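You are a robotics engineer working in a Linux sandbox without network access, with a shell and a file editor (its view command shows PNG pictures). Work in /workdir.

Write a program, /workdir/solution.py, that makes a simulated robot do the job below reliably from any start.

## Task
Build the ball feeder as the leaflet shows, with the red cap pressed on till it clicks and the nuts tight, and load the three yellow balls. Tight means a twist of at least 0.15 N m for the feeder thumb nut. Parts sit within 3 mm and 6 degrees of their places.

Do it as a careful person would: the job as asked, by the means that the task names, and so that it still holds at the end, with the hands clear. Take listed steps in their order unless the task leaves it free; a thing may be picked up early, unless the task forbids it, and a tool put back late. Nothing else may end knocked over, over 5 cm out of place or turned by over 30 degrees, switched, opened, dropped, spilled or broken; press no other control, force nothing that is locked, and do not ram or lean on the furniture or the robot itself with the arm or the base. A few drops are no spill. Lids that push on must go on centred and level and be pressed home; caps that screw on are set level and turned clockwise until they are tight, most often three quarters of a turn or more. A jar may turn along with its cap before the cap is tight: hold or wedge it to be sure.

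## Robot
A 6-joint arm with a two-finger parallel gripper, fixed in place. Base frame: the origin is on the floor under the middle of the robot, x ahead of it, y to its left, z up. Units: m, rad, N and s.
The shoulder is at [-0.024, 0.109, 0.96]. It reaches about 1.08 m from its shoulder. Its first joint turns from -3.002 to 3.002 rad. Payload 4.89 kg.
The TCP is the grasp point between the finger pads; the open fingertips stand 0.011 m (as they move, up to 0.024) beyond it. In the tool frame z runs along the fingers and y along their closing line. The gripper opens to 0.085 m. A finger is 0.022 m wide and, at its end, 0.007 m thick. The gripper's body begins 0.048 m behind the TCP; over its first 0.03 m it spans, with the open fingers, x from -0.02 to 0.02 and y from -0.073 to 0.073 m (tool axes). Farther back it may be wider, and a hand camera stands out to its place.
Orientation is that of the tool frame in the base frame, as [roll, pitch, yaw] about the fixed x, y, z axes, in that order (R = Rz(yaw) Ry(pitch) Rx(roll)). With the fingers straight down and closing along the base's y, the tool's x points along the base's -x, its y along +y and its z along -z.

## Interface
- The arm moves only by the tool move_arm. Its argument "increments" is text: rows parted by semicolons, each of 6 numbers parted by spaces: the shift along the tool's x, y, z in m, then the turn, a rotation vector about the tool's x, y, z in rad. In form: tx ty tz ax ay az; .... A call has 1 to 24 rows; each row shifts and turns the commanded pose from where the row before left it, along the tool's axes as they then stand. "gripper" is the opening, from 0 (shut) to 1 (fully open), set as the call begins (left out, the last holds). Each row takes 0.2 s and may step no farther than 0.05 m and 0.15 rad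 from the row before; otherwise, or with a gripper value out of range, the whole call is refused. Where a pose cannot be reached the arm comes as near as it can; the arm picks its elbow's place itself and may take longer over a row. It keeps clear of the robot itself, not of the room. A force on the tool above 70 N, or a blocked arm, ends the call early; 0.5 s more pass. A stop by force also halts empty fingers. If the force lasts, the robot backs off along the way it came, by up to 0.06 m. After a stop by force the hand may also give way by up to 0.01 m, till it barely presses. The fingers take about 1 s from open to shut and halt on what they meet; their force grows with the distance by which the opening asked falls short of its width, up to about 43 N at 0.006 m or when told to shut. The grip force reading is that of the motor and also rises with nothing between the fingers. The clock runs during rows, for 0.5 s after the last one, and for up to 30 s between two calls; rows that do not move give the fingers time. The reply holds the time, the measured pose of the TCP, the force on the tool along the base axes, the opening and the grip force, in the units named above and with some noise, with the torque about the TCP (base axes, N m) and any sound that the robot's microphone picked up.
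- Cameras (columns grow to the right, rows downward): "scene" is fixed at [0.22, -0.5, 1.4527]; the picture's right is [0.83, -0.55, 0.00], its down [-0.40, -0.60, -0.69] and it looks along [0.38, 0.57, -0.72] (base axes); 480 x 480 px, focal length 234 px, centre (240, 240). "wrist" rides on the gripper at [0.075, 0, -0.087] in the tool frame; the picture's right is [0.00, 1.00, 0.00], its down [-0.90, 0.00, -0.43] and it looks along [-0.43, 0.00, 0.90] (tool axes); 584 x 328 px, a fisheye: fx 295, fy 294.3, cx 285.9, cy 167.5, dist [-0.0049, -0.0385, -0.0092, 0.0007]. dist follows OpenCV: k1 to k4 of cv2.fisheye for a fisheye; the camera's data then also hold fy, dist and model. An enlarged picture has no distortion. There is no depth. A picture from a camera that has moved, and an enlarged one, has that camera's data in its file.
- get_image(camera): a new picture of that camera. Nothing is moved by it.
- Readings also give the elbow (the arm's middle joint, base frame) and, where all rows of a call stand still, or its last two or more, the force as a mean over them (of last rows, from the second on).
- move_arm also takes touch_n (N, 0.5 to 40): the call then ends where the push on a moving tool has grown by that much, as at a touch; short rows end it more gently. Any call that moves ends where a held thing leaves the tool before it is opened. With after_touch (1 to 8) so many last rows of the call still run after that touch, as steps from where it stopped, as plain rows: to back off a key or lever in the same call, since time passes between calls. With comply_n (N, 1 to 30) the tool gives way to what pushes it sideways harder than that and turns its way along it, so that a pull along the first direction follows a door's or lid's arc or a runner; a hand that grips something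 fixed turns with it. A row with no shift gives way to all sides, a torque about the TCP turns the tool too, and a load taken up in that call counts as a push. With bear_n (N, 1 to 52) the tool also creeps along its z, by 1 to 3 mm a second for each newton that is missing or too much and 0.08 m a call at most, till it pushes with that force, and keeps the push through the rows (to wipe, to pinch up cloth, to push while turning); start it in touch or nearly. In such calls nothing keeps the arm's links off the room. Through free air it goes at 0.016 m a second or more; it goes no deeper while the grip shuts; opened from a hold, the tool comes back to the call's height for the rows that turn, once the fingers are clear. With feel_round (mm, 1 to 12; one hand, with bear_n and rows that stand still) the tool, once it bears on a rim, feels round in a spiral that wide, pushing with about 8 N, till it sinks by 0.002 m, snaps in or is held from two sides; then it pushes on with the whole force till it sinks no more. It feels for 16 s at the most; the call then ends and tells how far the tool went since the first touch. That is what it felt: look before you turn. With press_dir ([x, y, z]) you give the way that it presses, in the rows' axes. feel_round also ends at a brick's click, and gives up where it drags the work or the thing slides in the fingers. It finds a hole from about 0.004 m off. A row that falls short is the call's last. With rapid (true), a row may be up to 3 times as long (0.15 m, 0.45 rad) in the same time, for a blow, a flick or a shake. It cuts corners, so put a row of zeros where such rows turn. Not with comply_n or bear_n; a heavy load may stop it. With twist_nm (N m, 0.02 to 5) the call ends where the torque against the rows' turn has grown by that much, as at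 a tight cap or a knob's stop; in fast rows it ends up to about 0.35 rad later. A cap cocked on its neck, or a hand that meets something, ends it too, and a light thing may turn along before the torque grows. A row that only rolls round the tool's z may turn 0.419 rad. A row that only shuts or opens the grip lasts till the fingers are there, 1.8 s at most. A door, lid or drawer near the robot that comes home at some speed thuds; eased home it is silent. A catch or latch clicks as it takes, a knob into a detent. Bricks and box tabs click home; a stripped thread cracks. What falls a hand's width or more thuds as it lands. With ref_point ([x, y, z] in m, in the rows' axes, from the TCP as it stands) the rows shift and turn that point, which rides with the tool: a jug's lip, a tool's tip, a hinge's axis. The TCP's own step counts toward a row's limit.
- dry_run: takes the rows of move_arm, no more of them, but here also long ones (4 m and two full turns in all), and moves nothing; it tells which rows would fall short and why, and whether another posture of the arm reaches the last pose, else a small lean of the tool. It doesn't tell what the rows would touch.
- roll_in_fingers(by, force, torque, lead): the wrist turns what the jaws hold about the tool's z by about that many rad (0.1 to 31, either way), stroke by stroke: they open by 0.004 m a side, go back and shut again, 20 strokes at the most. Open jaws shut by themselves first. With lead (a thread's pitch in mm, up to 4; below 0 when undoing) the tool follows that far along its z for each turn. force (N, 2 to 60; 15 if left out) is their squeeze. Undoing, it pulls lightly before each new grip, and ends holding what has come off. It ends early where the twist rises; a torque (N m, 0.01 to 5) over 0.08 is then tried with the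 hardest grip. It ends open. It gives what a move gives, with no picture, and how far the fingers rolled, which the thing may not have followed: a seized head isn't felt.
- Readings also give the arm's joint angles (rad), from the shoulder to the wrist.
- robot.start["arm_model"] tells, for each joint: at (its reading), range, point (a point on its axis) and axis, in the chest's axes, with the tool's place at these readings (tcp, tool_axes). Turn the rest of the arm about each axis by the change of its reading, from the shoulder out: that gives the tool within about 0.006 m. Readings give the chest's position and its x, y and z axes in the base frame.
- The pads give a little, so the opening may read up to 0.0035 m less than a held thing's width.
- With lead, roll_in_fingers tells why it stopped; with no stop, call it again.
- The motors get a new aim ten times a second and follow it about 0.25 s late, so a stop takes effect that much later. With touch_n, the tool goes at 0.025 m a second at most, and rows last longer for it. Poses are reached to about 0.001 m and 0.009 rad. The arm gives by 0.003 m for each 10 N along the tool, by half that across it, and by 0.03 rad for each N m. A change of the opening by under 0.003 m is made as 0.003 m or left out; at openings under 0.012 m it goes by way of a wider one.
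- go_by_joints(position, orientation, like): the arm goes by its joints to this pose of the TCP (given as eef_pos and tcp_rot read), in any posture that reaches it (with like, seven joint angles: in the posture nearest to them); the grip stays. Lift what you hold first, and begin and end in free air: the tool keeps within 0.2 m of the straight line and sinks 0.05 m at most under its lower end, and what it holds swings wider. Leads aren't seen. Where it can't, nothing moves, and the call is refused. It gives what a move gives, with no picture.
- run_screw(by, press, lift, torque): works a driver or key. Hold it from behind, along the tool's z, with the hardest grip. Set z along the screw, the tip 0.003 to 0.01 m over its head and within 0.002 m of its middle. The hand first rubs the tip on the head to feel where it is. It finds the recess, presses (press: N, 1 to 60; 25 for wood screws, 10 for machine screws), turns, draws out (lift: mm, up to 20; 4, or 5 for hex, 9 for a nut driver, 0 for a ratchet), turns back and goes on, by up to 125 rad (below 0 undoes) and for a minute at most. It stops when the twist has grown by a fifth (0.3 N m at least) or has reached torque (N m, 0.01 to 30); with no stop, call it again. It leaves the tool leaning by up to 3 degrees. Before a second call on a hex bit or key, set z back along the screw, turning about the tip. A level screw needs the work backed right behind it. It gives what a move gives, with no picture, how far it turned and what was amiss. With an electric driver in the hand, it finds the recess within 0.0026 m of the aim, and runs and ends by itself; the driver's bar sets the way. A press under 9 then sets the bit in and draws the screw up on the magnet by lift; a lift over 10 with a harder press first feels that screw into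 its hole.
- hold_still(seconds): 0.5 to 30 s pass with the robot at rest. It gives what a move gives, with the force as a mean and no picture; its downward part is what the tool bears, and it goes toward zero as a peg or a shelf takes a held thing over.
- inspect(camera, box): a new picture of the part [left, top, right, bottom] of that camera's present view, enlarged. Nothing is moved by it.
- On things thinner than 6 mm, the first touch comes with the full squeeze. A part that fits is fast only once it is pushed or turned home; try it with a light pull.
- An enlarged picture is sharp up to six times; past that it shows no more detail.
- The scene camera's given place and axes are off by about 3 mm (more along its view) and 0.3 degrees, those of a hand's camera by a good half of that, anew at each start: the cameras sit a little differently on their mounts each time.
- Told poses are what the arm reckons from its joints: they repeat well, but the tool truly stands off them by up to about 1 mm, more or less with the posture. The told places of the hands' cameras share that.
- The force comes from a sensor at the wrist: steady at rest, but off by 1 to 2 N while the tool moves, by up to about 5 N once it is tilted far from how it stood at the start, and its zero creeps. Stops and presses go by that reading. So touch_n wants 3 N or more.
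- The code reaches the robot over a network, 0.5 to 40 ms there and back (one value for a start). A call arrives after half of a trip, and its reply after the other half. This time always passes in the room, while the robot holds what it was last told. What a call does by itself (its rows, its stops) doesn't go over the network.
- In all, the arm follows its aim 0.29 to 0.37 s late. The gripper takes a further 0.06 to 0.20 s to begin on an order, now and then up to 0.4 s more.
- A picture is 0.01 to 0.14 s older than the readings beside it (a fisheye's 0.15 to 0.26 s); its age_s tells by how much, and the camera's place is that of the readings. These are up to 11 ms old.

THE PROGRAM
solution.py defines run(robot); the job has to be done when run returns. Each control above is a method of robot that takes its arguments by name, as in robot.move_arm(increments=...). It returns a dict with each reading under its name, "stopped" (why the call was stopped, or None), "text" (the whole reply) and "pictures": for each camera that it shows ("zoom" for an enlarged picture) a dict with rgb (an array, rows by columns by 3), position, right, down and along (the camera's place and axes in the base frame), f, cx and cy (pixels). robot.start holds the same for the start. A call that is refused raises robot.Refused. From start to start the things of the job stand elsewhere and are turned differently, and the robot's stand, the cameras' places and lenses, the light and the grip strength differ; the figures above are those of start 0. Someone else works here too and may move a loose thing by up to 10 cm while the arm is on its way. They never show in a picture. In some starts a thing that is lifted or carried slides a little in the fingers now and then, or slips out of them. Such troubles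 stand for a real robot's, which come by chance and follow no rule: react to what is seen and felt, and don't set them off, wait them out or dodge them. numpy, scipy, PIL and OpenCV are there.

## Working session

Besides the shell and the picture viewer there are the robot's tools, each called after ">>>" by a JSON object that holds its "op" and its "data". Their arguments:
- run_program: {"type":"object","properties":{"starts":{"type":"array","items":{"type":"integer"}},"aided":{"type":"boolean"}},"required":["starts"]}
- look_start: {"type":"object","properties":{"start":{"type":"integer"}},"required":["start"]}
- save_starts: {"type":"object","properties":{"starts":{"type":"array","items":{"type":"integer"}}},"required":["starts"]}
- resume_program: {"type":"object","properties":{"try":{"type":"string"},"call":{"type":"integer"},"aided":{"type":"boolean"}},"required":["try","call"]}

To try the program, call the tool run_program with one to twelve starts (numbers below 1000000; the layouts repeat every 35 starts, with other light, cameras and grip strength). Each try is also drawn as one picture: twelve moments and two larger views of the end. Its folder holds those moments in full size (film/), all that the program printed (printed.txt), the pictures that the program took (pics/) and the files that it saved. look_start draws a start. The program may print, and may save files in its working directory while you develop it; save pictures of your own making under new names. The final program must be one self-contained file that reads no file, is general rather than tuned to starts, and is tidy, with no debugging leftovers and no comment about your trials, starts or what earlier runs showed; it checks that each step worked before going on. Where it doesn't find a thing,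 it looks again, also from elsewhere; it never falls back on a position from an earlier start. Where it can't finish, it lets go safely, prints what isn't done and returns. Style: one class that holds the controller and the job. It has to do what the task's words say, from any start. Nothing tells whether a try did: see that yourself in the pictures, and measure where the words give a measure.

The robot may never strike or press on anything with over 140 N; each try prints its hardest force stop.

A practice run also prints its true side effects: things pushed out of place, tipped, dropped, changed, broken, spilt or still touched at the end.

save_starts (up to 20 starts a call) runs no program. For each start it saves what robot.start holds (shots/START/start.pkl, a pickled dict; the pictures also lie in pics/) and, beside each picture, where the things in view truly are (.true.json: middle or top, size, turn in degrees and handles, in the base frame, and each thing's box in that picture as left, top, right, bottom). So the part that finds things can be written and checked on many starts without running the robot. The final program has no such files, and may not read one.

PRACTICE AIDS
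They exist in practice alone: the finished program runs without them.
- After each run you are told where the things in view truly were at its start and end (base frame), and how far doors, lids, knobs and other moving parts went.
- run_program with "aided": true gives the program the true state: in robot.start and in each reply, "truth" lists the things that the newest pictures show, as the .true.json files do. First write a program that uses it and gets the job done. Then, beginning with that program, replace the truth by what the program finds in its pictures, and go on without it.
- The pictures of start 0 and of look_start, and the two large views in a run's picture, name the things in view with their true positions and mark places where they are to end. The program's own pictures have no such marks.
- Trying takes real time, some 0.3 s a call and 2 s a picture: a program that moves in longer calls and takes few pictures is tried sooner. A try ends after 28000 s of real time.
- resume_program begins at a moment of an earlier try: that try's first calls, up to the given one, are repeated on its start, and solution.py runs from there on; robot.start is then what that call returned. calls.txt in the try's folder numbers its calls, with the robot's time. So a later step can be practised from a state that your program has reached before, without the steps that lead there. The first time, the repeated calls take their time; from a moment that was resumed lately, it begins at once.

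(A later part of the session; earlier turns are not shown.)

```bash
cd /workdir && ls && wc -l src/* dev/*.py && cat build.sh
```

```text
__pycache__
build.sh
dev
pics
runs
shots
solution.py
src
start0
   175 src/a_head.py
   197 src/b_arm.py
   368 src/c_vision.py
   196 src/d_world.py
   216 src/e_job.py
    72 dev/base.py
  1152 dev/clean.py
    10 dev/data.py
   105 dev/debug.py
    14 dev/ed.py
    68 dev/meas.py
    19 dev/mh.py
    10 dev/mont.py
     1 dev/opt.py
    20 dev/tv.py
  2623 total
#!/bin/bash
cd /workdir
cat src/a_head.py src/b_arm.py src/c_vision.py src/d_world.py src/e_job.py > dev/clean.py
if [ "$1" = dev ]; then cat dev/clean.py dev/debug.py > solution.py; else cp dev/clean.py solution.py; fi
python -m py_compile solution.py && wc -l solution.py
```

```bash
cd /workdir && cat src/a_head.py src/b_arm.py
```

```text
"""Builds the ball feeder as its leaflet shows and loads it with the three yellow balls.

Every part has a solid model. Parts are spotted by colour and outline in the hand camera's
pictures and located by fitting the model's edges. Poses are 4 x 4 matrices in the base frame.
"""
import itertools
import math
from types import SimpleNamespace as Record

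import cv2
import numpy as np
from scipy import ndimage
from scipy.spatial.transform import Rotation

MM = 0.001
UP = np.array([0.0, 0.0, 1.0])
BENCH_HEIGHT = 0.74     # nominal; measured on the feeder's base
BOARD = 0.008           # thickness of the boards that hold the parts


def shift(x=0.0, y=0.0, z=0.0):
    pose = np.eye(4)
    pose[:3, 3] = x, y, z
    return pose


def turn(x=0.0, y=0.0, z=0.0):
    """The pose that turns by this rotation vector."""
    pose = np.eye(4)
    pose[:3, :3] = cv2.Rodrigues(np.array([x, y, z], float))[0]
    return pose


def turn_of(pose):
    return Rotation.from_matrix(pose[:3, :3]).as_rotvec()


def placed(pose, point):
    """The same orientation at another point."""
    pose = pose.copy()
    pose[:3, 3] = point
    return pose


def apply(pose, points):
    return points @ pose[:3, :3].T + pose[:3, 3]


def unit(vectors):
    return vectors / np.maximum(np.linalg.norm(vectors, axis=-1, keepdims=True), 1e-12)


def ramp(values, low, high):
    return np.clip((values - low) / (high - low), 0, 1)


def tilt_of(pose):
    return math.acos(min(1.0, max(-1.0, pose[2, 2])))


inverse = np.linalg.inv
norm = np.linalg.norm


def prism(outline, *levels, role='solid', sideways=False):
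    """A convex piece in mm: the hull of circles (x, y, r), widened at each level (z, by).

    Its role is 'solid', 'hole' or 'paint'. A sideways piece has its outline in y, z and runs along x.
    """
    return Record(outline=np.array(outline, float) * MM, levels=np.array(levels, float) * MM,
                  role=role, axes=[2, 0, 1] if sideways else [0, 1, 2])


def lathe(*levels, at=(0, 0), role='solid'):
    return prism([(*at, 0)], *levels, role=role)


def bore(radius, low, high, at=(0, 0)):
    return lathe((low, radius), (high, radius), at=at, role='hole')


def box(x, y):
    return [(x, y, 0), (-x, y, 0), (-x, -y, 0), (x, -y, 0)]


RODS = [(37.0, 64.09), (-74.0, 0.0), (37.0, -64.09)]
DECK = [prism([(0, 0, 68)] + [(*rod, 10) for rod in RODS], (0, 0), (5, 0))]
DECK_HOLES = [bore(3.4, 0, 5, rod) for rod in RODS]
MOTOR_BODY = [(s * a, t * b, 0) for s in (1, -1) for t in (1, -1) for a, b in ((17.5, 13.9), (13.9, 17.5))]
CHUTE_WALL = [(31, 0, 0), (31, 32, 0), (-13, 25.5, 0), (-31, 15, 0), (-31, 0, 0)]
CHUTE_FLOOR = [(31, 0, 0), (31, 16, 0), (-31, 3, 0), (-31, 0, 0)]
LABEL = [(x, y, 0) for x in (-87.9, -31.95) for y in (-70.5, -61.4)]

# name: colour, number of turns about z that look alike (0: round), whether both ends are alike, pieces
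SHAPES = {
    'base': ('grey', 1, False, [
        prism(box(94.05, 87.43), (0, 0.7), (12, 0)), prism(LABEL, (12, 0), role='paint'),
        prism(box(21.2, 21.2), (12, 0), (17, 0)), prism(box(18.2, 18.2), (12, 0), (17, 0), role='hole'),
        *[lathe((12, 3), (20.5, 3), (22, 1.9), at=(x, -36)) for x in (-32, 32)],
        *[lathe((12, 2.95), (136.5, 2.95), (138, 2), at=rod) for rod in RODS]]),
    'chute': ('blue', 1, False, [
        prism(CHUTE_FLOOR, (-21.7, 0), (21.7, 0), sideways=True),
        *[prism(CHUTE_WALL, (x, 0), (x + 3.05, 0), sideways=True) for x in (-24.75, 21.7)],
        *[lathe((0, 7.5), (6, 7.5), at=(x, 17)) for x in (-32, 32)],
        *[bore(3.4, 0, 6, (x, 17)) for x in (-32, 32)]]),
    'motor': ('neutral', 4, False, [
        prism(MOTOR_BODY, (0, 0), (8, 0), (32, 0), (40, 0)), lathe((40, 16), (56, 16), (57, 15)),
        prism(box(2.8, 2.8), (57, 1.2), (98, 1.2), (100, 0)), lathe((100, 2.6), (106.5, 2.4))]),
    'long spacer': ('black', 0, True, [lathe((0, 7.5), (62, 7.5)), bore(3.4, 0, 62)]),
    'lower deck': ('grey', 1, False, [
        *DECK, *DECK_HOLES, bore(22.5, 0, 5, (0, -40)), lathe((5, 12), (19, 12)), bore(6.3, 0, 19)]),
    'pocket disc': ('orange', 4, False, [
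        lathe((0, 65), (8, 65)), *[bore(22, 0, 8, at) for at in ((40, 0), (0, 40), (-40, 0), (0, -40))],
        lathe((8, 12), (18, 12)), prism(box(4.15, 4.15), (0, 0), (18, 0), role='hole')]),
    'cap': ('red', 0, False, [lathe((0, 8.5), (8.5, 8.5), (13, 7))]),
    'short spacer': ('blue', 0, True, [lathe((0, 7.5), (42, 7.5)), bore(3.4, 0, 42)]),
    'top deck': ('grey', 1, False, [
        *DECK, *DECK_HOLES, bore(10.4, 0, 5), lathe((5, 28), (17, 28), at=(40, 0)),
        lathe((5, 24.7), (17, 26), at=(40, 0), role='hole'), bore(21.4, 0, 5, (40, 0))]),
    'nut': ('black and brass', 0, False, [
        lathe((0, 8), (4, 8)), lathe((4, 11.7), (16, 11.7)), bore(3.4, 0, 16),
        lathe((16, 4.9), role='paint'), lathe((0, 4.9), role='paint')]),
    'tube': ('clear', 0, True, [lathe((0, 24.2), (80, 24.2)), bore(21.2, 0, 80)]),
    'collar': ('orange', 0, False, [
        lathe((0, 27.5), (10, 27.5), (26, 29.5)), bore(24.6, 0, 8),
        lathe((8, 21.4), (10, 21.4), (26, 27.9), role='hole')]),
    'ball': ('yellow', 0, True, [
        lathe(*[(20 - 20 * math.cos(a), 20 * math.sin(a)) for a in np.linspace(0, math.pi, 13)])]),
    'ball ring': ('black and brass', 0, True, [lathe((0, 11), (3, 11)), bore(7.5, 0, 3)]),
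}

VIVID = ('blue', 'red', 'orange', 'yellow')
JAW_PLAY = 0.010        # by how much the open fingers clear a part
LEANS = [0] + [s * a for a in (8, 16, 24, 35, 45, 55, 90, 125, 135, 145) for s in (1, -1)] + [180]
ANY = range(0, 360, 15)
# name: where the fingertips go (mm, part frame), the width there, headings of the jaws (degrees; 0 closes along y)
GRIPS = {
    'chute': ((0, 20, 14), 49.5, (90, 270)),
    'motor': ((0, 0, 62), 8, (0, 90, 180, 270)),
    'long spacer': ((0, 0, 51), 15, ANY),
    'lower deck': ((0, 0, 7), 24, ANY),
    'pocket disc': ((0, 0, 9.8), 24, ANY),
    'cap': ((0, 0, 2), 17, ANY),
    'short spacer': ((0, 0, 25), 15, ANY),
    'top deck': ((40, 0, 7), 56, (60, 75, 90, 105, 120, 240, 255, 270, 285, 300)),
    'nut': ((0, 0, 4), 23.5, ANY),
    'tube': ((0, 0, 52), 48.4, ANY),
    'collar': ((0, 0, 10), 59, ANY),
    'ball': ((0, 0, 15), 40, ANY),
}


def step(name, x, y, z, lead_in, on='base', drop=0):
    """A part's seat (mm, in the frame of the base), how far above it the part first engages, the part
    that centres it, and how far above the seat the fingers have to let go."""
    return Record(name=name, seat=shift(x * MM, y * MM, z * MM), lead_in=lead_in * MM, on=on, drop=drop * MM)


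STEPS = [
    step('chute', 0, -53, 12, 10),
    step('motor', 0, 0, 12, 5),
    *[step('long spacer', *rod, 12, 126, drop=7) for rod in RODS],
    step('lower deck', 0, 0, 74, 64),
    step('pocket disc', 0, 0, 93, 26, on='motor'),
    step('cap', 0, 0, 111, 8, on='motor'),
    *[step('short spacer', *rod, 79, 59) for rod in RODS],
    step('top deck', 0, 0, 121, 17),
    *[step('nut', *rod, 126, 12) for rod in RODS],
    step('tube', 40, 0, 126, 12),
    step('collar', 40, 0, 198, 8, on='tube'),
    *[step('ball', 40, 0, z, 225 - z, on='tube', drop=212 - z) for z in (79, 119, 159)],
]
DOWN = np.diag([-1.0, 1.0, -1.0, 1.0])



class FeederJob:
    """The arm's controller, the hand camera's vision and the steps of the leaflet."""

    def __init__(self, robot):
        self.robot = robot
        self.parts = {name: self.model(name, *shape) for name, shape in SHAPES.items()}
        self.held = None                    # the part in the fingers, with its pose in the tool frame
        self.clicked = False
        self.note(robot.start)
        self.order = self.tool              # the commanded pose, which the rows start from
        self.lens = robot.start['pictures']['wrist']
        self.eye = inverse(self.tool) @ self.camera_pose(self.lens)
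        self.mount = np.eye(4)              # the camera's true place, relative to its told one
        axis, shoulder = np.array(robot.start['arm_model']['point'][:2]) + robot.start['chest position']
        self.shoulder = np.r_[axis[:2], shoulder[2]]
        self.bench = BENCH_HEIGHT
        self.wood = None
        self.built = []                     # the base and all that is seated on it
        self.loose = []                     # parts seen lying about
        self.clutter = np.zeros((0, 3))     # whatever else stands on the bench: x, y, height
        self.bumps = np.zeros((0, 3))       # points where the fingers met something unseen
        self.doubts = []                    # places where a part was spotted but not confirmed

    # ------------------------------------------------------------------ moving the arm

    def note(self, reply):
        """Takes over the readings of a reply; tells whether its call ran to the end."""
        self.reply = reply
        self.tool = shift(*reply['eef_pos'])
        self.tool[:3, :3] = Rotation.from_euler('xyz', reply['tcp_rot']).as_matrix()
        self.opening = reply['opening']
        self.clicked |= 'click' in reply.get('text', '').lower()
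        return not reply.get('stopped')

    def send(self, rows, **options):
        """Runs the rows; raises if the held part is lost, else tells whether they all ran."""
        for first in range(0, len(rows), 24):
            text = '; '.join(' '.join(f'{value:.6f}' for value in row) for row in rows[first:first + 24])
            finished = self.note(self.robot.move_arm(increments=text, **options))
            if self.held and not finished:
                self.note(self.robot.hold_still(seconds=0.6))
            if self.held and self.opening < self.held.width - 0.0065:
                name, self.held = self.held.part.name, None
                raise RuntimeError(f'the {name} slipped out of the fingers')
            if not finished:
                return False
        return True

    def wrist(self, pose):
        """For this pose of the tool: the first and last joint's angles and the wrist's three knuckles."""
        centre = pose[:3, 3] - 0.242 * pose[:3, 2]
        x, y, _ = centre - self.shoulder
        first = math.atan2(y, x) - math.asin(min(1.0, 0.1333 / math.hypot(x, y)))
        side = np.array([-math.sin(first), math.cos(first), 0.0])
        axis = unit(np.cross(pose[:3, 2], side))
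        last = math.atan2(-axis @ pose[:3, 1], axis @ pose[:3, 0]) - math.pi
        return first, math.remainder(last, math.tau), [centre, centre - 0.1 * axis, centre - 0.1 * axis - 0.1333 * side]

    def reachable(self, pose):
        _, last, knuckles = self.wrist(pose)
        return abs(last) < 2.85 and 0.2 < norm(knuckles[2] - self.shoulder) < 0.803 and pose[2, 2] < -0.5

    def coordinates(self, pose):
        """A pose as position, lean from the vertical and heading, the heading within the wrist's range."""
        across = np.cross(-UP, pose[:3, 2])
        lean = unit(across) * math.acos(min(1.0, -pose[2, 2]))
        first = self.wrist(pose)[0]
        heading = first + math.remainder(turn_of(turn(*-lean) @ pose @ DOWN)[2] - first, math.tau)
        return np.r_[pose[:3, 3], lean[:2], heading]

    @staticmethod
    def pose_at(coordinates):
        return shift(*coordinates[:3]) @ turn(*coordinates[3:5]) @ turn(z=coordinates[5]) @ DOWN

    def between(self, start, end, stride):
        """Evenly spaced poses after the start, up to the end."""
        start, end = self.coordinates(start), self.coordinates(end)
        change = end - start
        count = max(1, math.ceil(norm(change[:3]) / stride), math.ceil((norm(change[3:5]) + abs(change[5])) / 0.14))
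        return [self.pose_at(c) for c in np.linspace(start, end, count + 1)[1:]]

    def move(self, *poses, stride=0.04, settle=0, **options):
        """Goes straight from pose to pose; tells whether it got there."""
        path = [self.order]
        for pose in poses:
            path += self.between(path[-1], pose, stride)
        changes = [inverse(before) @ after for before, after in zip(path, path[1:])]
        finished = False
        try:
            finished = self.send([np.r_[c[:3, 3], turn_of(c)] for c in changes] + [np.zeros(6)] * settle, **options)
        finally:
            self.order = path[-1] if finished else self.nearest_on(path)
        return finished

    def nearest_on(self, path):
        """Where along the path the tool has come to stand."""
        marks = np.array([self.coordinates(pose) for pose in path])
        marks = np.vstack([np.linspace(a, b, 200) for a, b in zip(marks, marks[1:])])
        nearest = marks[norm((marks - self.coordinates(self.tool)) * [1, 1, 1, 0.1, 0.1, 0.1], axis=1).argmin()]
        pose = self.pose_at(nearest)
        return pose if norm((pose - self.tool)[:3, 3]) < 0.003 else self.tool

    def align(self, goal, point, tolerance=0.45 * MM):
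        """Trims the command until this point of the tool stands over where it does at the goal.

        The arm follows in steps of about a millimetre, so the best of a few tries is kept.
        """
        tries = []
        for _ in range(4):
            miss = apply(goal, point) - apply(self.tool, point)
            twist = turn_of(goal @ inverse(self.tool))
            twist *= norm(twist) > 0.0085
            tries.append((norm(miss[:2]) + 0.1 * norm(twist), self.order))
            if tries[-1][0] < tolerance or len(tries) == 4:
                break
            miss *= [1, 1, abs(miss[2]) > MM]
            self.move(placed(turn(*0.7 * twist) @ self.order, self.order[:3, 3] + miss * (0.9 if norm(miss) > MM else 0.5)))
        error, order = min(tries, key=lambda one: one[0])
        if error < tries[-1][0] - 0.1 * MM:
            self.move(order)
        self.order = goal

    def set_jaws(self, width):
        self.send([np.zeros(6)] * 2, gripper=min(1.0, width / 0.085))

    @staticmethod
    def raised(pose, by):
        return shift(z=by) @ pose

    def travel(self, goal, jaws=None):
        """Goes to the goal over everything in between."""
        width = max(self.opening, jaws or 0)
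        points = self.obstacles()
        lowest = self.bench + (0.15 if norm((goal - self.tool)[:2, 3]) > 0.06 else 0.03)
        for floor in np.arange(lowest, self.bench + 0.36, 0.02):
            ends = [self.raised(pose, max(0.0, floor - self.lowest(pose, width))) for pose in (self.order, goal)]
            path = ends[:1] + self.between(*ends, 0.03)
            if all(self.gap(pose, width, points, self.held) > 0.008 for pose in path):
                break
        options = {} if jaws is None else {'gripper': min(1.0, jaws / 0.085)}
        rising = ends[0][2, 3] > self.order[2, 3] + MM
        if rising and not self.move(ends[0], stride=0.025) or not self.move(ends[1], goal, settle=2, **options):
            raise RuntimeError(f'the arm was stopped on its way: {self.reply["stopped"]}')

    # ------------------------------------------------------------------ room for the hand

    @staticmethod
    def fingertip(width):
        """How far the fingertips stand beyond the TCP at this opening."""
        return math.sqrt(0.0575 ** 2 - (width / 2 - 0.0055) ** 2) - 0.033

    def hand(self, width):
        """The half of the hand with y above zero, as boxes of low and high corner in the tool frame."""
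        y, z = width / 2 / MM, self.fingertip(width) / MM
        return MM * np.array([
            [(-11, y, z - 18), (11, y + 8, z)], [(-11, y, z - 37), (11, y + 14, z - 18)],
            [(-15, y, -48), (15, y + 26, z - 37)], [(-20, 0, -98), (20, max(64, y + 31), -48)],
            [(-38, 0, -200), (38, 38, -98)], [(-53, 0, -130), (0, 30, -81)],
            [(68, 0, -115), (102, 14, -74)], [(0, 0, -135), (102, 20, -98)]])

    def lowest(self, pose, width):
        """The height of the lowest point of the hand and of what it holds."""
        boxes = self.hand(width)
        rise = pose[2, :3] * [1, -np.sign(pose[2, 1]), 1]
        height = pose[2, 3] + np.minimum(boxes[:, 0] * rise, boxes[:, 1] * rise).sum(1).min()
        if self.held:
            height = min(height, apply(pose @ self.held.pose, self.held.part.cloud)[:, 2].min())
        return height

    def gap(self, pose, width, points, load=None):
        """The least distance of the points from the hand, the wrist and a load in the fingers."""
        knuckles = self.wrist(pose)[2]
        gap = min(knuckle[2] for knuckle in knuckles) - 0.06 - self.bench - BOARD
        local = apply(inverse(pose), points)
        for knuckle in knuckles:
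            high = points[points[:, 2] > knuckle[2] - 0.09]
            gap = min(gap, norm(high - knuckle, axis=1).min(initial=1) - 0.06)
        local = local[(abs(local[:, :2]) < 0.15).all(1)]
        near = local[local[:, 2] < 0.05]
        near[:, 1] = abs(near[:, 1])
        for low, high in self.hand(width):
            gap = min(gap, norm(np.maximum(0, np.maximum(low - near, near - high)), axis=1).min(initial=1))
        if load:
            inner = apply(inverse(load.pose), local)
            gap = min(gap, np.maximum(norm(inner[:, :2], axis=1) - load.part.radius,
                                      abs(inner[:, 2] - load.part.height / 2) - load.part.height / 2).min(initial=1))
        return gap

    def obstacles(self, without=None):
        """Points on all that is known to stand on the bench."""
        points = [apply(t.pose, t.part.cloud) for t in self.built + self.loose if t is not without]
        for level in (0.004, 0.013, 0.022, *np.arange(0.04, 0.25, 0.02)):
            feet = self.clutter[self.clutter[:, 2] >= level]
            points.append(np.c_[feet[:, :2], np.full(len(feet), self.bench + level)])
        return np.vstack(points + [self.bumps])
```

```bash
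cd /workdir && cat src/c_vision.py
```

```text
    # ------------------------------------------------------------------ models of the parts

    @staticmethod
    def model(name, colour, folds, reversible, pieces):
        """Works out a part's voxels, surface points, edges and rounded sides."""
        angles = np.arange(128) * math.tau / 128
        normals = np.c_[np.cos(angles), np.sin(angles)]
        edges, sides, corners = [], [], []

        def line(path, spacing):
            steps = np.diff(path, axis=0)
            lengths = np.r_[0, np.cumsum(norm(steps, axis=1))]
            count = int(np.clip(lengths[-1] / spacing, 3, 90))
            at = (np.arange(count) + 0.5) / count * lengths[-1]
            points = np.stack([np.interp(at, lengths, column) for column in path.T], 1)
            return np.c_[points, unit(steps[np.searchsorted(lengths, at) - 1])]

        for piece in pieces:
            reach = normals @ piece.outline[:, :2].T + piece.outline[:, 2]
            piece.reach = reach.max(1)
            outer = piece.outline[reach.argmax(1)]
            piece.rims = [np.c_[outer[:, :2] + normals * (outer[:, 2:] + by), np.full(128, z)][:, piece.axes]
                          for z, by in piece.levels]
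            corners += piece.rims
        corners = np.vstack(corners)
        low, high = corners.min(0), corners.max(0)
        size = (high - low).max()
        spacing = math.sqrt(size / 0.03) * 1.5 * MM
        for piece in pieces if name != 'ball' else []:
            edges += [line(np.vstack([rim, rim[:1]]), spacing) for rim in piece.rims]
            for first, second in zip(piece.rims, piece.rims[1:]):
                if len(piece.outline) > 1 and not piece.outline[:, 2].any():
                    hull = (normals @ piece.outline[:, :2].T).argmax(0)
                    edges += [line(np.array([first[k], second[k]]), spacing) for k in hull
                              if norm(first[k] - second[k]) > 6 * MM]
                elif piece.role == 'solid' and norm(first[0] - second[0]) > 3 * MM:
                    sides.append((first, second, np.cross(np.roll(first, 1, 0) - np.roll(first, -1, 0), second - first)))

        pitch = max(0.5 * MM, size / 160)
        origin = low - 2.5 * pitch
        ticks = [origin[k] + pitch * np.arange(int((high[k] - low[k]) / pitch) + 7) for k in range(3)]
        voxels = np.zeros([len(t) for t in ticks], bool)
        for piece in sorted(pieces, key=lambda piece: piece.role == 'hole'):
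            if piece.role != 'paint':
                order = np.argsort(piece.axes)
                u, v, w = (ticks[k] for k in order)
                outside = (u[:, None, None] * normals[:, 0] + v[:, None] * normals[:, 1] - piece.reach).max(2)
                inside = outside[..., None] < np.interp(w, *piece.levels.T, left=-1, right=-1)
                voxels.transpose(order)[inside] = piece.role == 'solid'
        core = ndimage.binary_erosion(voxels)
        skin = origin + pitch * np.argwhere(voxels & ~core)

        def thinned(cell):
            return skin[np.unique((skin // cell).astype(int) @ [1, 1000, 1000000], return_index=True)[1]]

        return Record(name=name, colour=colour, folds=folds, reversible=reversible, height=high[2],
                      centre=np.array([0, 0, min(high[2], 0.08) / 2 if name != 'base' else 0.012]),
                      radius=norm(corners[:, :2], axis=1).max(), size=size, spacing=spacing,
                      edges=np.vstack(edges) if edges else np.zeros((0, 6)), sides=sides,
                      core=core, origin=origin, pitch=pitch, skin=thinned(2 * MM), cloud=thinned(5 * MM))

    @staticmethod
    def contours(part, eye):
        """Points and directions of a part's edges and of its outline as seen from the eye, in its own frame."""
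        found = [part.edges]
        if part.name == 'ball':
            sight = eye - part.centre
            shrink = (part.radius / norm(sight)) ** 2
            across = unit(np.cross(sight, [1.0, 0.3, 0.0]))
            angles = np.arange(64)[:, None] * math.tau / 64
            spokes = np.cos(angles) * across + np.sin(angles) * np.cross(unit(sight), across)
            found.append(np.c_[part.centre + shrink * sight + part.radius * math.sqrt(1 - shrink) * spokes,
                               np.cross(unit(sight), spokes)])
        for first, second, normals in part.sides:
            facing = ((eye - first) * normals).sum(1) > 0
            for k in np.flatnonzero(facing != np.roll(facing, 1)):
                span = second[k] - first[k]
                count = max(2, int(norm(span) / part.spacing))
                points = first[k] + (np.arange(count)[:, None] + 0.5) / count * span
                found.append(np.c_[points, np.tile(unit(span), (count, 1))])
        return np.vstack(found)

    @staticmethod
    def hides(part, pose, points, eye):
        """Which of the points the part at this pose hides from the eye."""
        back = inverse(pose)
        points = apply(back, points)
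        rays = unit(apply(back, eye) - points)
        ends = (part.origin + np.array([[0], [1]]) * part.pitch * (np.array(part.core.shape) - 1))[:, None]
        crossings = (ends - points) / np.where(abs(rays) < 1e-9, 1e-9, rays)
        enter = np.maximum(crossings.min(0).max(1), 1.5 * part.pitch)
        leave = crossings.max(0).min(1)
        hit = np.flatnonzero(leave > enter)
        steps = enter[hit, None] + (leave - enter)[hit, None] * np.linspace(0, 1, 70)[:-1] ** 1.5
        cells = np.rint((points[hit, None] + steps[..., None] * rays[hit, None] - part.origin) / part.pitch).astype(int)
        hidden = np.zeros(len(points), bool)
        hidden[hit] = part.core[cells[..., 0], cells[..., 1], cells[..., 2]].any(1)
        return hidden

    # ------------------------------------------------------------------ pictures

    @staticmethod
    def camera_pose(picture):
        left, _, right = np.linalg.svd(np.stack([picture['right'], picture['down'], picture['along']], 1))
        pose = shift(*picture['position'])
        pose[:3, :3] = left @ right
        return pose

    def view_of(self, picture):
        """A pinhole picture with its camera, the hand's state and how well each pixel fits each colour."""
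        rgb = picture['rgb'].astype(np.float32)
        logs = np.log(cv2.GaussianBlur(rgb, (0, 0), 1.3) + 6)
        tones = np.dstack([logs[..., 0] - logs[..., 1], logs[..., 1] - logs[..., 2], logs.mean(2)])
        if self.wood is None:
            self.wood = self.wood_tone(tones[::4, ::4].reshape(-1, 3))
        red, yellow, light = np.moveaxis(tones - self.wood, 2, 0).astype(np.float32)
        blue = ramp(yellow, -0.38, -0.55)
        neutral = ramp(red + yellow, -0.12, -0.26) * (1 - blue)
        dark = ramp(light, -0.55, -0.8)
        dull = ramp(red + yellow, -0.06, -0.18) * (1 - blue)
        warm = ramp(red, 0.15, 0.28)
        colours = {'blue': blue, 'neutral': neutral, 'grey': neutral * (1 - dark), 'black': dull * dark,
                   'clear': dull * ramp(light, -1.1, -0.8),
                   'yellow': ramp(yellow, 0.25, 0.45) * (1 - warm), 'orange': warm * ramp(yellow, 0.0, 0.12),
                   'red': ramp(red, 0.3, 0.5) * ramp(yellow, 0.12, 0.0)}
        brass = ramp(yellow, 0.1, 0.25) * (1 - warm) * ramp(cv2.blur(colours['black'], (25, 25)), 0.2, 0.3)
        colours['black and brass'] = cv2.morphologyEx(np.maximum(colours['black'], brass), cv2.MORPH_CLOSE, np.ones((5, 5)))
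        image = cv2.GaussianBlur(16 * np.sqrt(rgb + 4), (0, 0), 0.8)
        slope = np.sqrt(sum((cv2.Sobel(image, -1, k, 1 - k) ** 2).sum(2) for k in (0, 1))) / 8
        return Record(told=self.camera_pose(picture), f=picture['f'], middle=np.array([picture['cx'], picture['cy']]) - 0.5,
                      image=image, busy=ramp(slope, 2.5, 10), colours=colours, light=light,
                      foreign=ramp(np.hypot(red, yellow), 0.14, 0.22),
                      tool=self.tool.copy(), opening=self.opening, held=self.held_thing())

    @staticmethod
    def wood_tone(tones):
        """The tone of the bench: the commonest warm hue, as it looks where it is well lit."""
        warm = tones[tones[:, :2].sum(1) >= np.percentile(tones[:, :2].sum(1), 50)]
        hue = np.median(warm[:, :2], 0)
        for _ in range(4):
            wood = tones[norm(tones[:, :2] - hue, axis=1) < 0.1]
            hue = np.median(wood[:, :2], 0)
        return np.r_[hue, np.percentile(wood[:, 2], 85)]

    def camera(self, view):
        return view.told @ self.mount

    def project(self, view, points):
        local = apply(inverse(self.camera(view)), points)
        return local[..., :2] / np.maximum(local[..., 2:], 1e-3) * view.f + view.middle

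    def on_plane(self, view, pixels, height):
        camera = self.camera(view)
        pixels = (np.asarray(pixels, float) - view.middle) / view.f
        rays = np.concatenate([pixels, np.ones_like(pixels[..., :1])], -1) @ camera[:3, :3].T
        return camera[:3, 3] + rays * (height - camera[2, 3]) / np.minimum(rays[..., 2:], -0.1)

    def in_frame(self, view, points, margin=3):
        pixels = self.project(view, points)
        return ((pixels > margin) & (pixels < np.array(view.light.shape[::-1]) - margin)).all(-1)

    def visible(self, view, points, things):
        """Which points show in the picture and aren't behind these things, the held part or the fingers."""
        eye = self.camera(view)[:3, 3]
        seen = self.in_frame(view, points)
        for thing in things + [view.held] * (view.held is not None):
            if thing.part.colour != 'clear' or len(things) == 1 and thing is things[0]:
                seen[seen] = ~self.hides(thing.part, thing.pose, points[seen], eye)
        local, eye = (apply(inverse(view.tool), p) for p in (points, eye))
        for x in (-0.012, 0.0, 0.012):
            share = (x - local[:, :1]) / (eye[0] - local[:, :1])
            _, y, z = (local + share * (eye - local)).T
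            seen &= ~((share[:, 0] > 0) & (abs(y) > view.opening / 2 - MM) & (abs(y) < view.opening / 2 + 0.03)
                      & (z < self.fingertip(view.opening) + MM))
        return seen

    @staticmethod
    def sample(image, pixels):
        pixels = pixels.astype(np.float32)
        return cv2.remap(image, pixels[..., 0], pixels[..., 1], cv2.INTER_LINEAR, borderMode=cv2.BORDER_REPLICATE)

    # ------------------------------------------------------------------ fitting edges

    def match_edges(self, view, things, reach, behind=()):
        """The things' visible edge points, each with the picture's nearest strong edge across it."""
        eye = self.camera(view)[:3, 3]
        points, tangents = [], []
        for thing in things:
            contour = self.contours(thing.part, apply(inverse(thing.pose), eye))
            points.append(apply(thing.pose, contour[:, :3]))
            tangents.append(contour[:, 3:] @ thing.pose[:3, :3].T)
        points, tangents = np.vstack(points), np.vstack(tangents)
        seen = self.visible(view, points, list(things) + list(behind))
        if seen.sum() < 8:
            return None
        points, tangents = points[seen], tangents[seen]
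        pixels = self.project(view, points)
        along = unit(self.project(view, points + 1e-4 * tangents) - pixels)
        across = along[:, ::-1] * [-1, 1]
        offsets = np.arange(-reach - 1.5, reach + 1.6, 0.5)
        probes = pixels[:, None] + offsets[:, None] * across[:, None]
        profile = sum(self.sample(view.image, probes + k * along[:, None]) for k in (-2, 0, 2)) / 3
        slope = norm(profile[:, 2:] - profile[:, :-2], axis=2)
        before, here, after = slope[:, :-2], slope[:, 1:-1], slope[:, 2:]
        offsets = offsets[2:-2]
        merit = np.sqrt(here) * (here >= before) * (here >= after) * np.exp(-0.5 * (offsets / reach) ** 2)
        best = np.arange(len(points)), merit.argmax(1)
        bend = np.minimum(before[best] - 2 * here[best] + after[best], -1e-6)
        offset = offsets[best[1]] + 0.25 * np.clip((before[best] - after[best]) / bend, -2, 2)
        weight = ramp(here[best], 1.0, 4.0) * (merit[best] > 0)
        return Record(view=view, points=points, across=across, offset=offset, weight=weight,
                      found=pixels + offset[:, None] * across)

    def fit(self, things, views, slack, reaches=(12, 7, 4, 2.5, 2), axes=None, calibrate=False, behind=()):
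        """Moves the things, as one body, onto their edges in the views; tells what share of the edges fit.

        The slack is how far they may be off, along and about the given axes. With calibrate, the camera's
        place on its mount is fitted as well.
        """
        anchor = placed(np.eye(4) if axes is None else axes, apply(things[0].pose, things[0].part.centre))
        stiffness = np.r_[slack, [0.004] * 3, [0.005] * 3] ** -2.0
        total = np.zeros(12)
        free = slice(0, 12 if calibrate else 6)
        for reach in reaches:
            matches = [m for m in (self.match_edges(view, things, reach, behind) for view in views) if m]
            if not matches:
                return 0.0
            weights = np.concatenate([m.weight for m in matches])
            for _ in range(3):
                rows, errors = [], []
                for m in matches:
                    camera = self.camera(m.view)
                    local = apply(inverse(camera), m.points)
                    errors.append(((m.found - self.project(m.view, m.points)) * m.across).sum(1))
                    pull = np.c_[m.across, -(m.across * local[:, :2]).sum(1) / local[:, 2]] * m.view.f / local[:, 2:]
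                    push = pull @ camera[:3, :3].T @ anchor[:3, :3]
                    rows.append(np.c_[push, np.cross(apply(inverse(anchor), m.points), push),
                                      -pull, -np.cross(local, pull)])
                rows, errors = np.vstack(rows)[:, free], np.concatenate(errors)
                trust = weights / (1 + (errors / (reach / 3)) ** 2) / max(1.5, reach / 2) ** 2
                step = np.zeros(12)
                step[free] = np.linalg.solve(rows.T @ (rows * trust[:, None]) + np.diag(stiffness[free]),
                                             rows.T @ (trust * errors) - (stiffness * total)[free])
                total += step
                motion = anchor @ shift(*step[:3]) @ turn(*step[3:6]) @ inverse(anchor)
                anchor = placed(anchor, apply(motion, anchor[:3, 3]))
                self.mount = self.mount @ shift(*step[6:9]) @ turn(*step[9:])
                for thing in things:
                    thing.pose = motion @ thing.pose
                for m in matches:
                    m.points = apply(motion, m.points)
        return float(np.mean(weights * (abs(errors) < 1.3)))

    def explained(self, view, thing):
        """The share of the picture's edges within the thing's outline that its model accounts for."""
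        match = self.match_edges(view, [thing], 2)
        if not match:
            return 0.0
        inside, drawn = np.zeros((2, *view.busy.shape), np.uint8)
        cv2.fillConvexPoly(inside, cv2.convexHull(np.rint(match.found).astype(np.int32)), 1)
        half = 0.6 * thing.part.spacing * view.f / norm(self.middle(thing) - view.told[:3, 3])
        along = half * match.across[:, ::-1] * [-1, 1]
        cv2.polylines(drawn, np.rint(np.stack([match.found - along, match.found + along], 1)).astype(np.int32), False, 1, 4)
        return float((view.busy * inside * drawn).sum() / ((view.busy * inside).sum() + 1))

    # ------------------------------------------------------------------ spotting parts

    def stances(self, part):
        """The ways in which a part may rest, as orientations with the height of its centre."""
        step = 0.35 if part.size < 0.11 else 0.14
        headings = np.arange(0, math.tau / part.folds - 0.01, step) if part.folds else [0.0]
        found = [(turn(z=a), part.centre[2]) for a in headings]
        if 'ball' not in part.name and part.size < 0.11:
            span = math.pi if part.reversible else math.tau
            found += [(turn(z=a) @ turn(y=math.pi / 2), part.radius) for a in np.arange(0, span - 0.01, math.pi / 12)]
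        if not part.reversible and part.name not in ('base', 'motor'):
            found += [(turn(z=a) @ turn(y=math.pi), part.height - part.centre[2]) for a in headings]
        return found

    def silhouette(self, view, thing, scale):
        """The thing's shape in the picture at this scale, as a patch and the pixel of its corner."""
        pixels = np.rint((self.project(view, apply(thing.pose, thing.part.skin)) + 0.5) * scale - 0.5).astype(int)
        pixels = np.clip(pixels, -400, 900)
        corner = pixels.min(0) - 4
        patch = np.zeros(pixels.max(0)[::-1] - corner[::-1] + 5, np.uint8)
        patch[pixels[:, 1] - corner[1], pixels[:, 0] - corner[0]] = 1
        return cv2.morphologyEx(patch, cv2.MORPH_CLOSE, np.ones((3, 3), np.uint8)), corner

    def coarse_scale(self, view):
        """The scale at which a pixel of this view covers about 1.5 mm of the bench."""
        return min(1.0, (self.camera(view)[2, 3] - self.bench) / view.f / (1.5 * MM))

    def cover(self, view, things, scale, shape):
        """The mask of all that these things cover in the picture."""
        mask = np.zeros(shape, np.uint8)
        for thing in things:
            if self.in_frame(view, apply(thing.pose, thing.part.cloud)).any():
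                patch, corner = self.silhouette(view, thing, scale)
                mask |= cv2.warpAffine(patch, np.float32([[1, 0, corner[0]], [0, 1, corner[1]]]), shape[::-1])
        return mask

    def guesses(self, view, part, paint, scale):
        """Poses at which the part's silhouette matches a patch of its colour."""
        height = self.bench + BOARD * (part.name != 'base')
        _, _, blobs, middles = cv2.connectedComponentsWithStats(
            cv2.morphologyEx((paint > 0.5).astype(np.uint8), cv2.MORPH_CLOSE, np.ones((3, 3), np.uint8)))
        pad = int(part.size / (1.5 * MM))
        padded = cv2.copyMakeBorder(paint, pad, pad, pad, pad, cv2.BORDER_CONSTANT, value=0.3)
        found = []
        for (left, top, width, depth, area), middle in zip(blobs[1:], middles[1:]):
            if area < 0.5 * (part.radius / (1.5 * MM)) ** 2:
                continue
            window = padded[top:top + depth + 2 * pad, left:left + width + 2 * pad]
            for attitude, lift in self.stances(part):
                spot = self.on_plane(view, middle / scale, height + lift)
                thing = Record(part=part, pose=placed(attitude, spot) @ shift(*-part.centre))
                patch, corner = self.silhouette(view, thing, scale)
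                if patch.shape[0] >= window.shape[0] or patch.shape[1] >= window.shape[1]:
                    continue
                fringe = cv2.dilate(patch, np.ones((7, 7), np.uint8)) - cv2.dilate(patch, np.ones((3, 3), np.uint8))
                kernel = (patch / patch.sum() - 0.8 * fringe / fringe.sum()).astype(np.float32)
                merit = cv2.matchTemplate(window, kernel, cv2.TM_CCORR)
                peaks = (merit > 0.35) & (merit == cv2.dilate(merit, np.ones((9, 9), np.uint8)))
                for row, column in np.argwhere(peaks):
                    moved = np.array([column + left, row + top]) - pad - corner
                    point = self.on_plane(view, (middle + moved) / scale, height + lift)
                    found.append(Record(part=part, pose=placed(attitude, point) @ shift(*-part.centre),
                                        merit=merit[row, column]))
        chosen = []
        for thing in sorted(found, key=lambda thing: -thing.merit):
            near = [other for other in chosen if norm(self.middle(other) - self.middle(thing)) < 0.3 * part.size]
            alike = [other for other in near if abs(tilt_of(other.pose) - tilt_of(thing.pose)) < 0.1]
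            if len(alike) < 1 + (not part.reversible) + 2 * (part.folds == 1) and all(other.merit < thing.merit + 0.2 for other in near):
                chosen.append(thing)
        return chosen

    @staticmethod
    def middle(thing):
        return apply(thing.pose, thing.part.centre)

    def spot(self, view, names):
        """The loose parts of these names that the view shows, each with its rivals in other stances."""
        scale = self.coarse_scale(view)
        paints = {colour: cv2.resize(paint, None, fx=scale, fy=scale, interpolation=cv2.INTER_AREA)
                  for colour, paint in view.colours.items()}
        shape = paints['red'].shape
        options = []
        for part in (self.parts[name] for name in names):
            alike = [t for t in self.built if t.part.colour == part.colour or part.colour not in VIVID]
            paint = paints[part.colour] * (1 - self.cover(view, alike, scale, shape))
            for thing in self.guesses(view, part, paint, scale):
                thing.fit = self.fit([thing], [view], [0.005, 0.005, 0.005, 0.08, 0.08, 0.15], (9, 6, 4, 2.5, 2))
                thing.shown = self.visible(view, apply(thing.pose, part.cloud), []).mean()
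                if thing.fit > 0.35 and thing.shown > 0.45:
                    thing.ex = self.explained(view, thing)
                    thing.score = 2 * thing.merit + thing.fit + thing.ex + 0.05 * (tilt_of(thing.pose) < 0.4)
                    options.append(thing)
        options.sort(key=lambda thing: -thing.score)
        found, taken = [], np.zeros(shape, bool)
        for thing in (option for option in options if option.score > 2.3):
            mask = self.cover(view, [thing], scale, shape) > 0
            if taken[mask].mean() < 0.35:
                taken |= mask
                thing.view = view
                thing.rivals = [Record(pose=t.pose) for t in options if t.part is thing.part and t.score > thing.score - 0.7
                                and norm(self.middle(t) - self.middle(thing)) < 0.4 * thing.part.size]
                found.append(thing)
        return found
```

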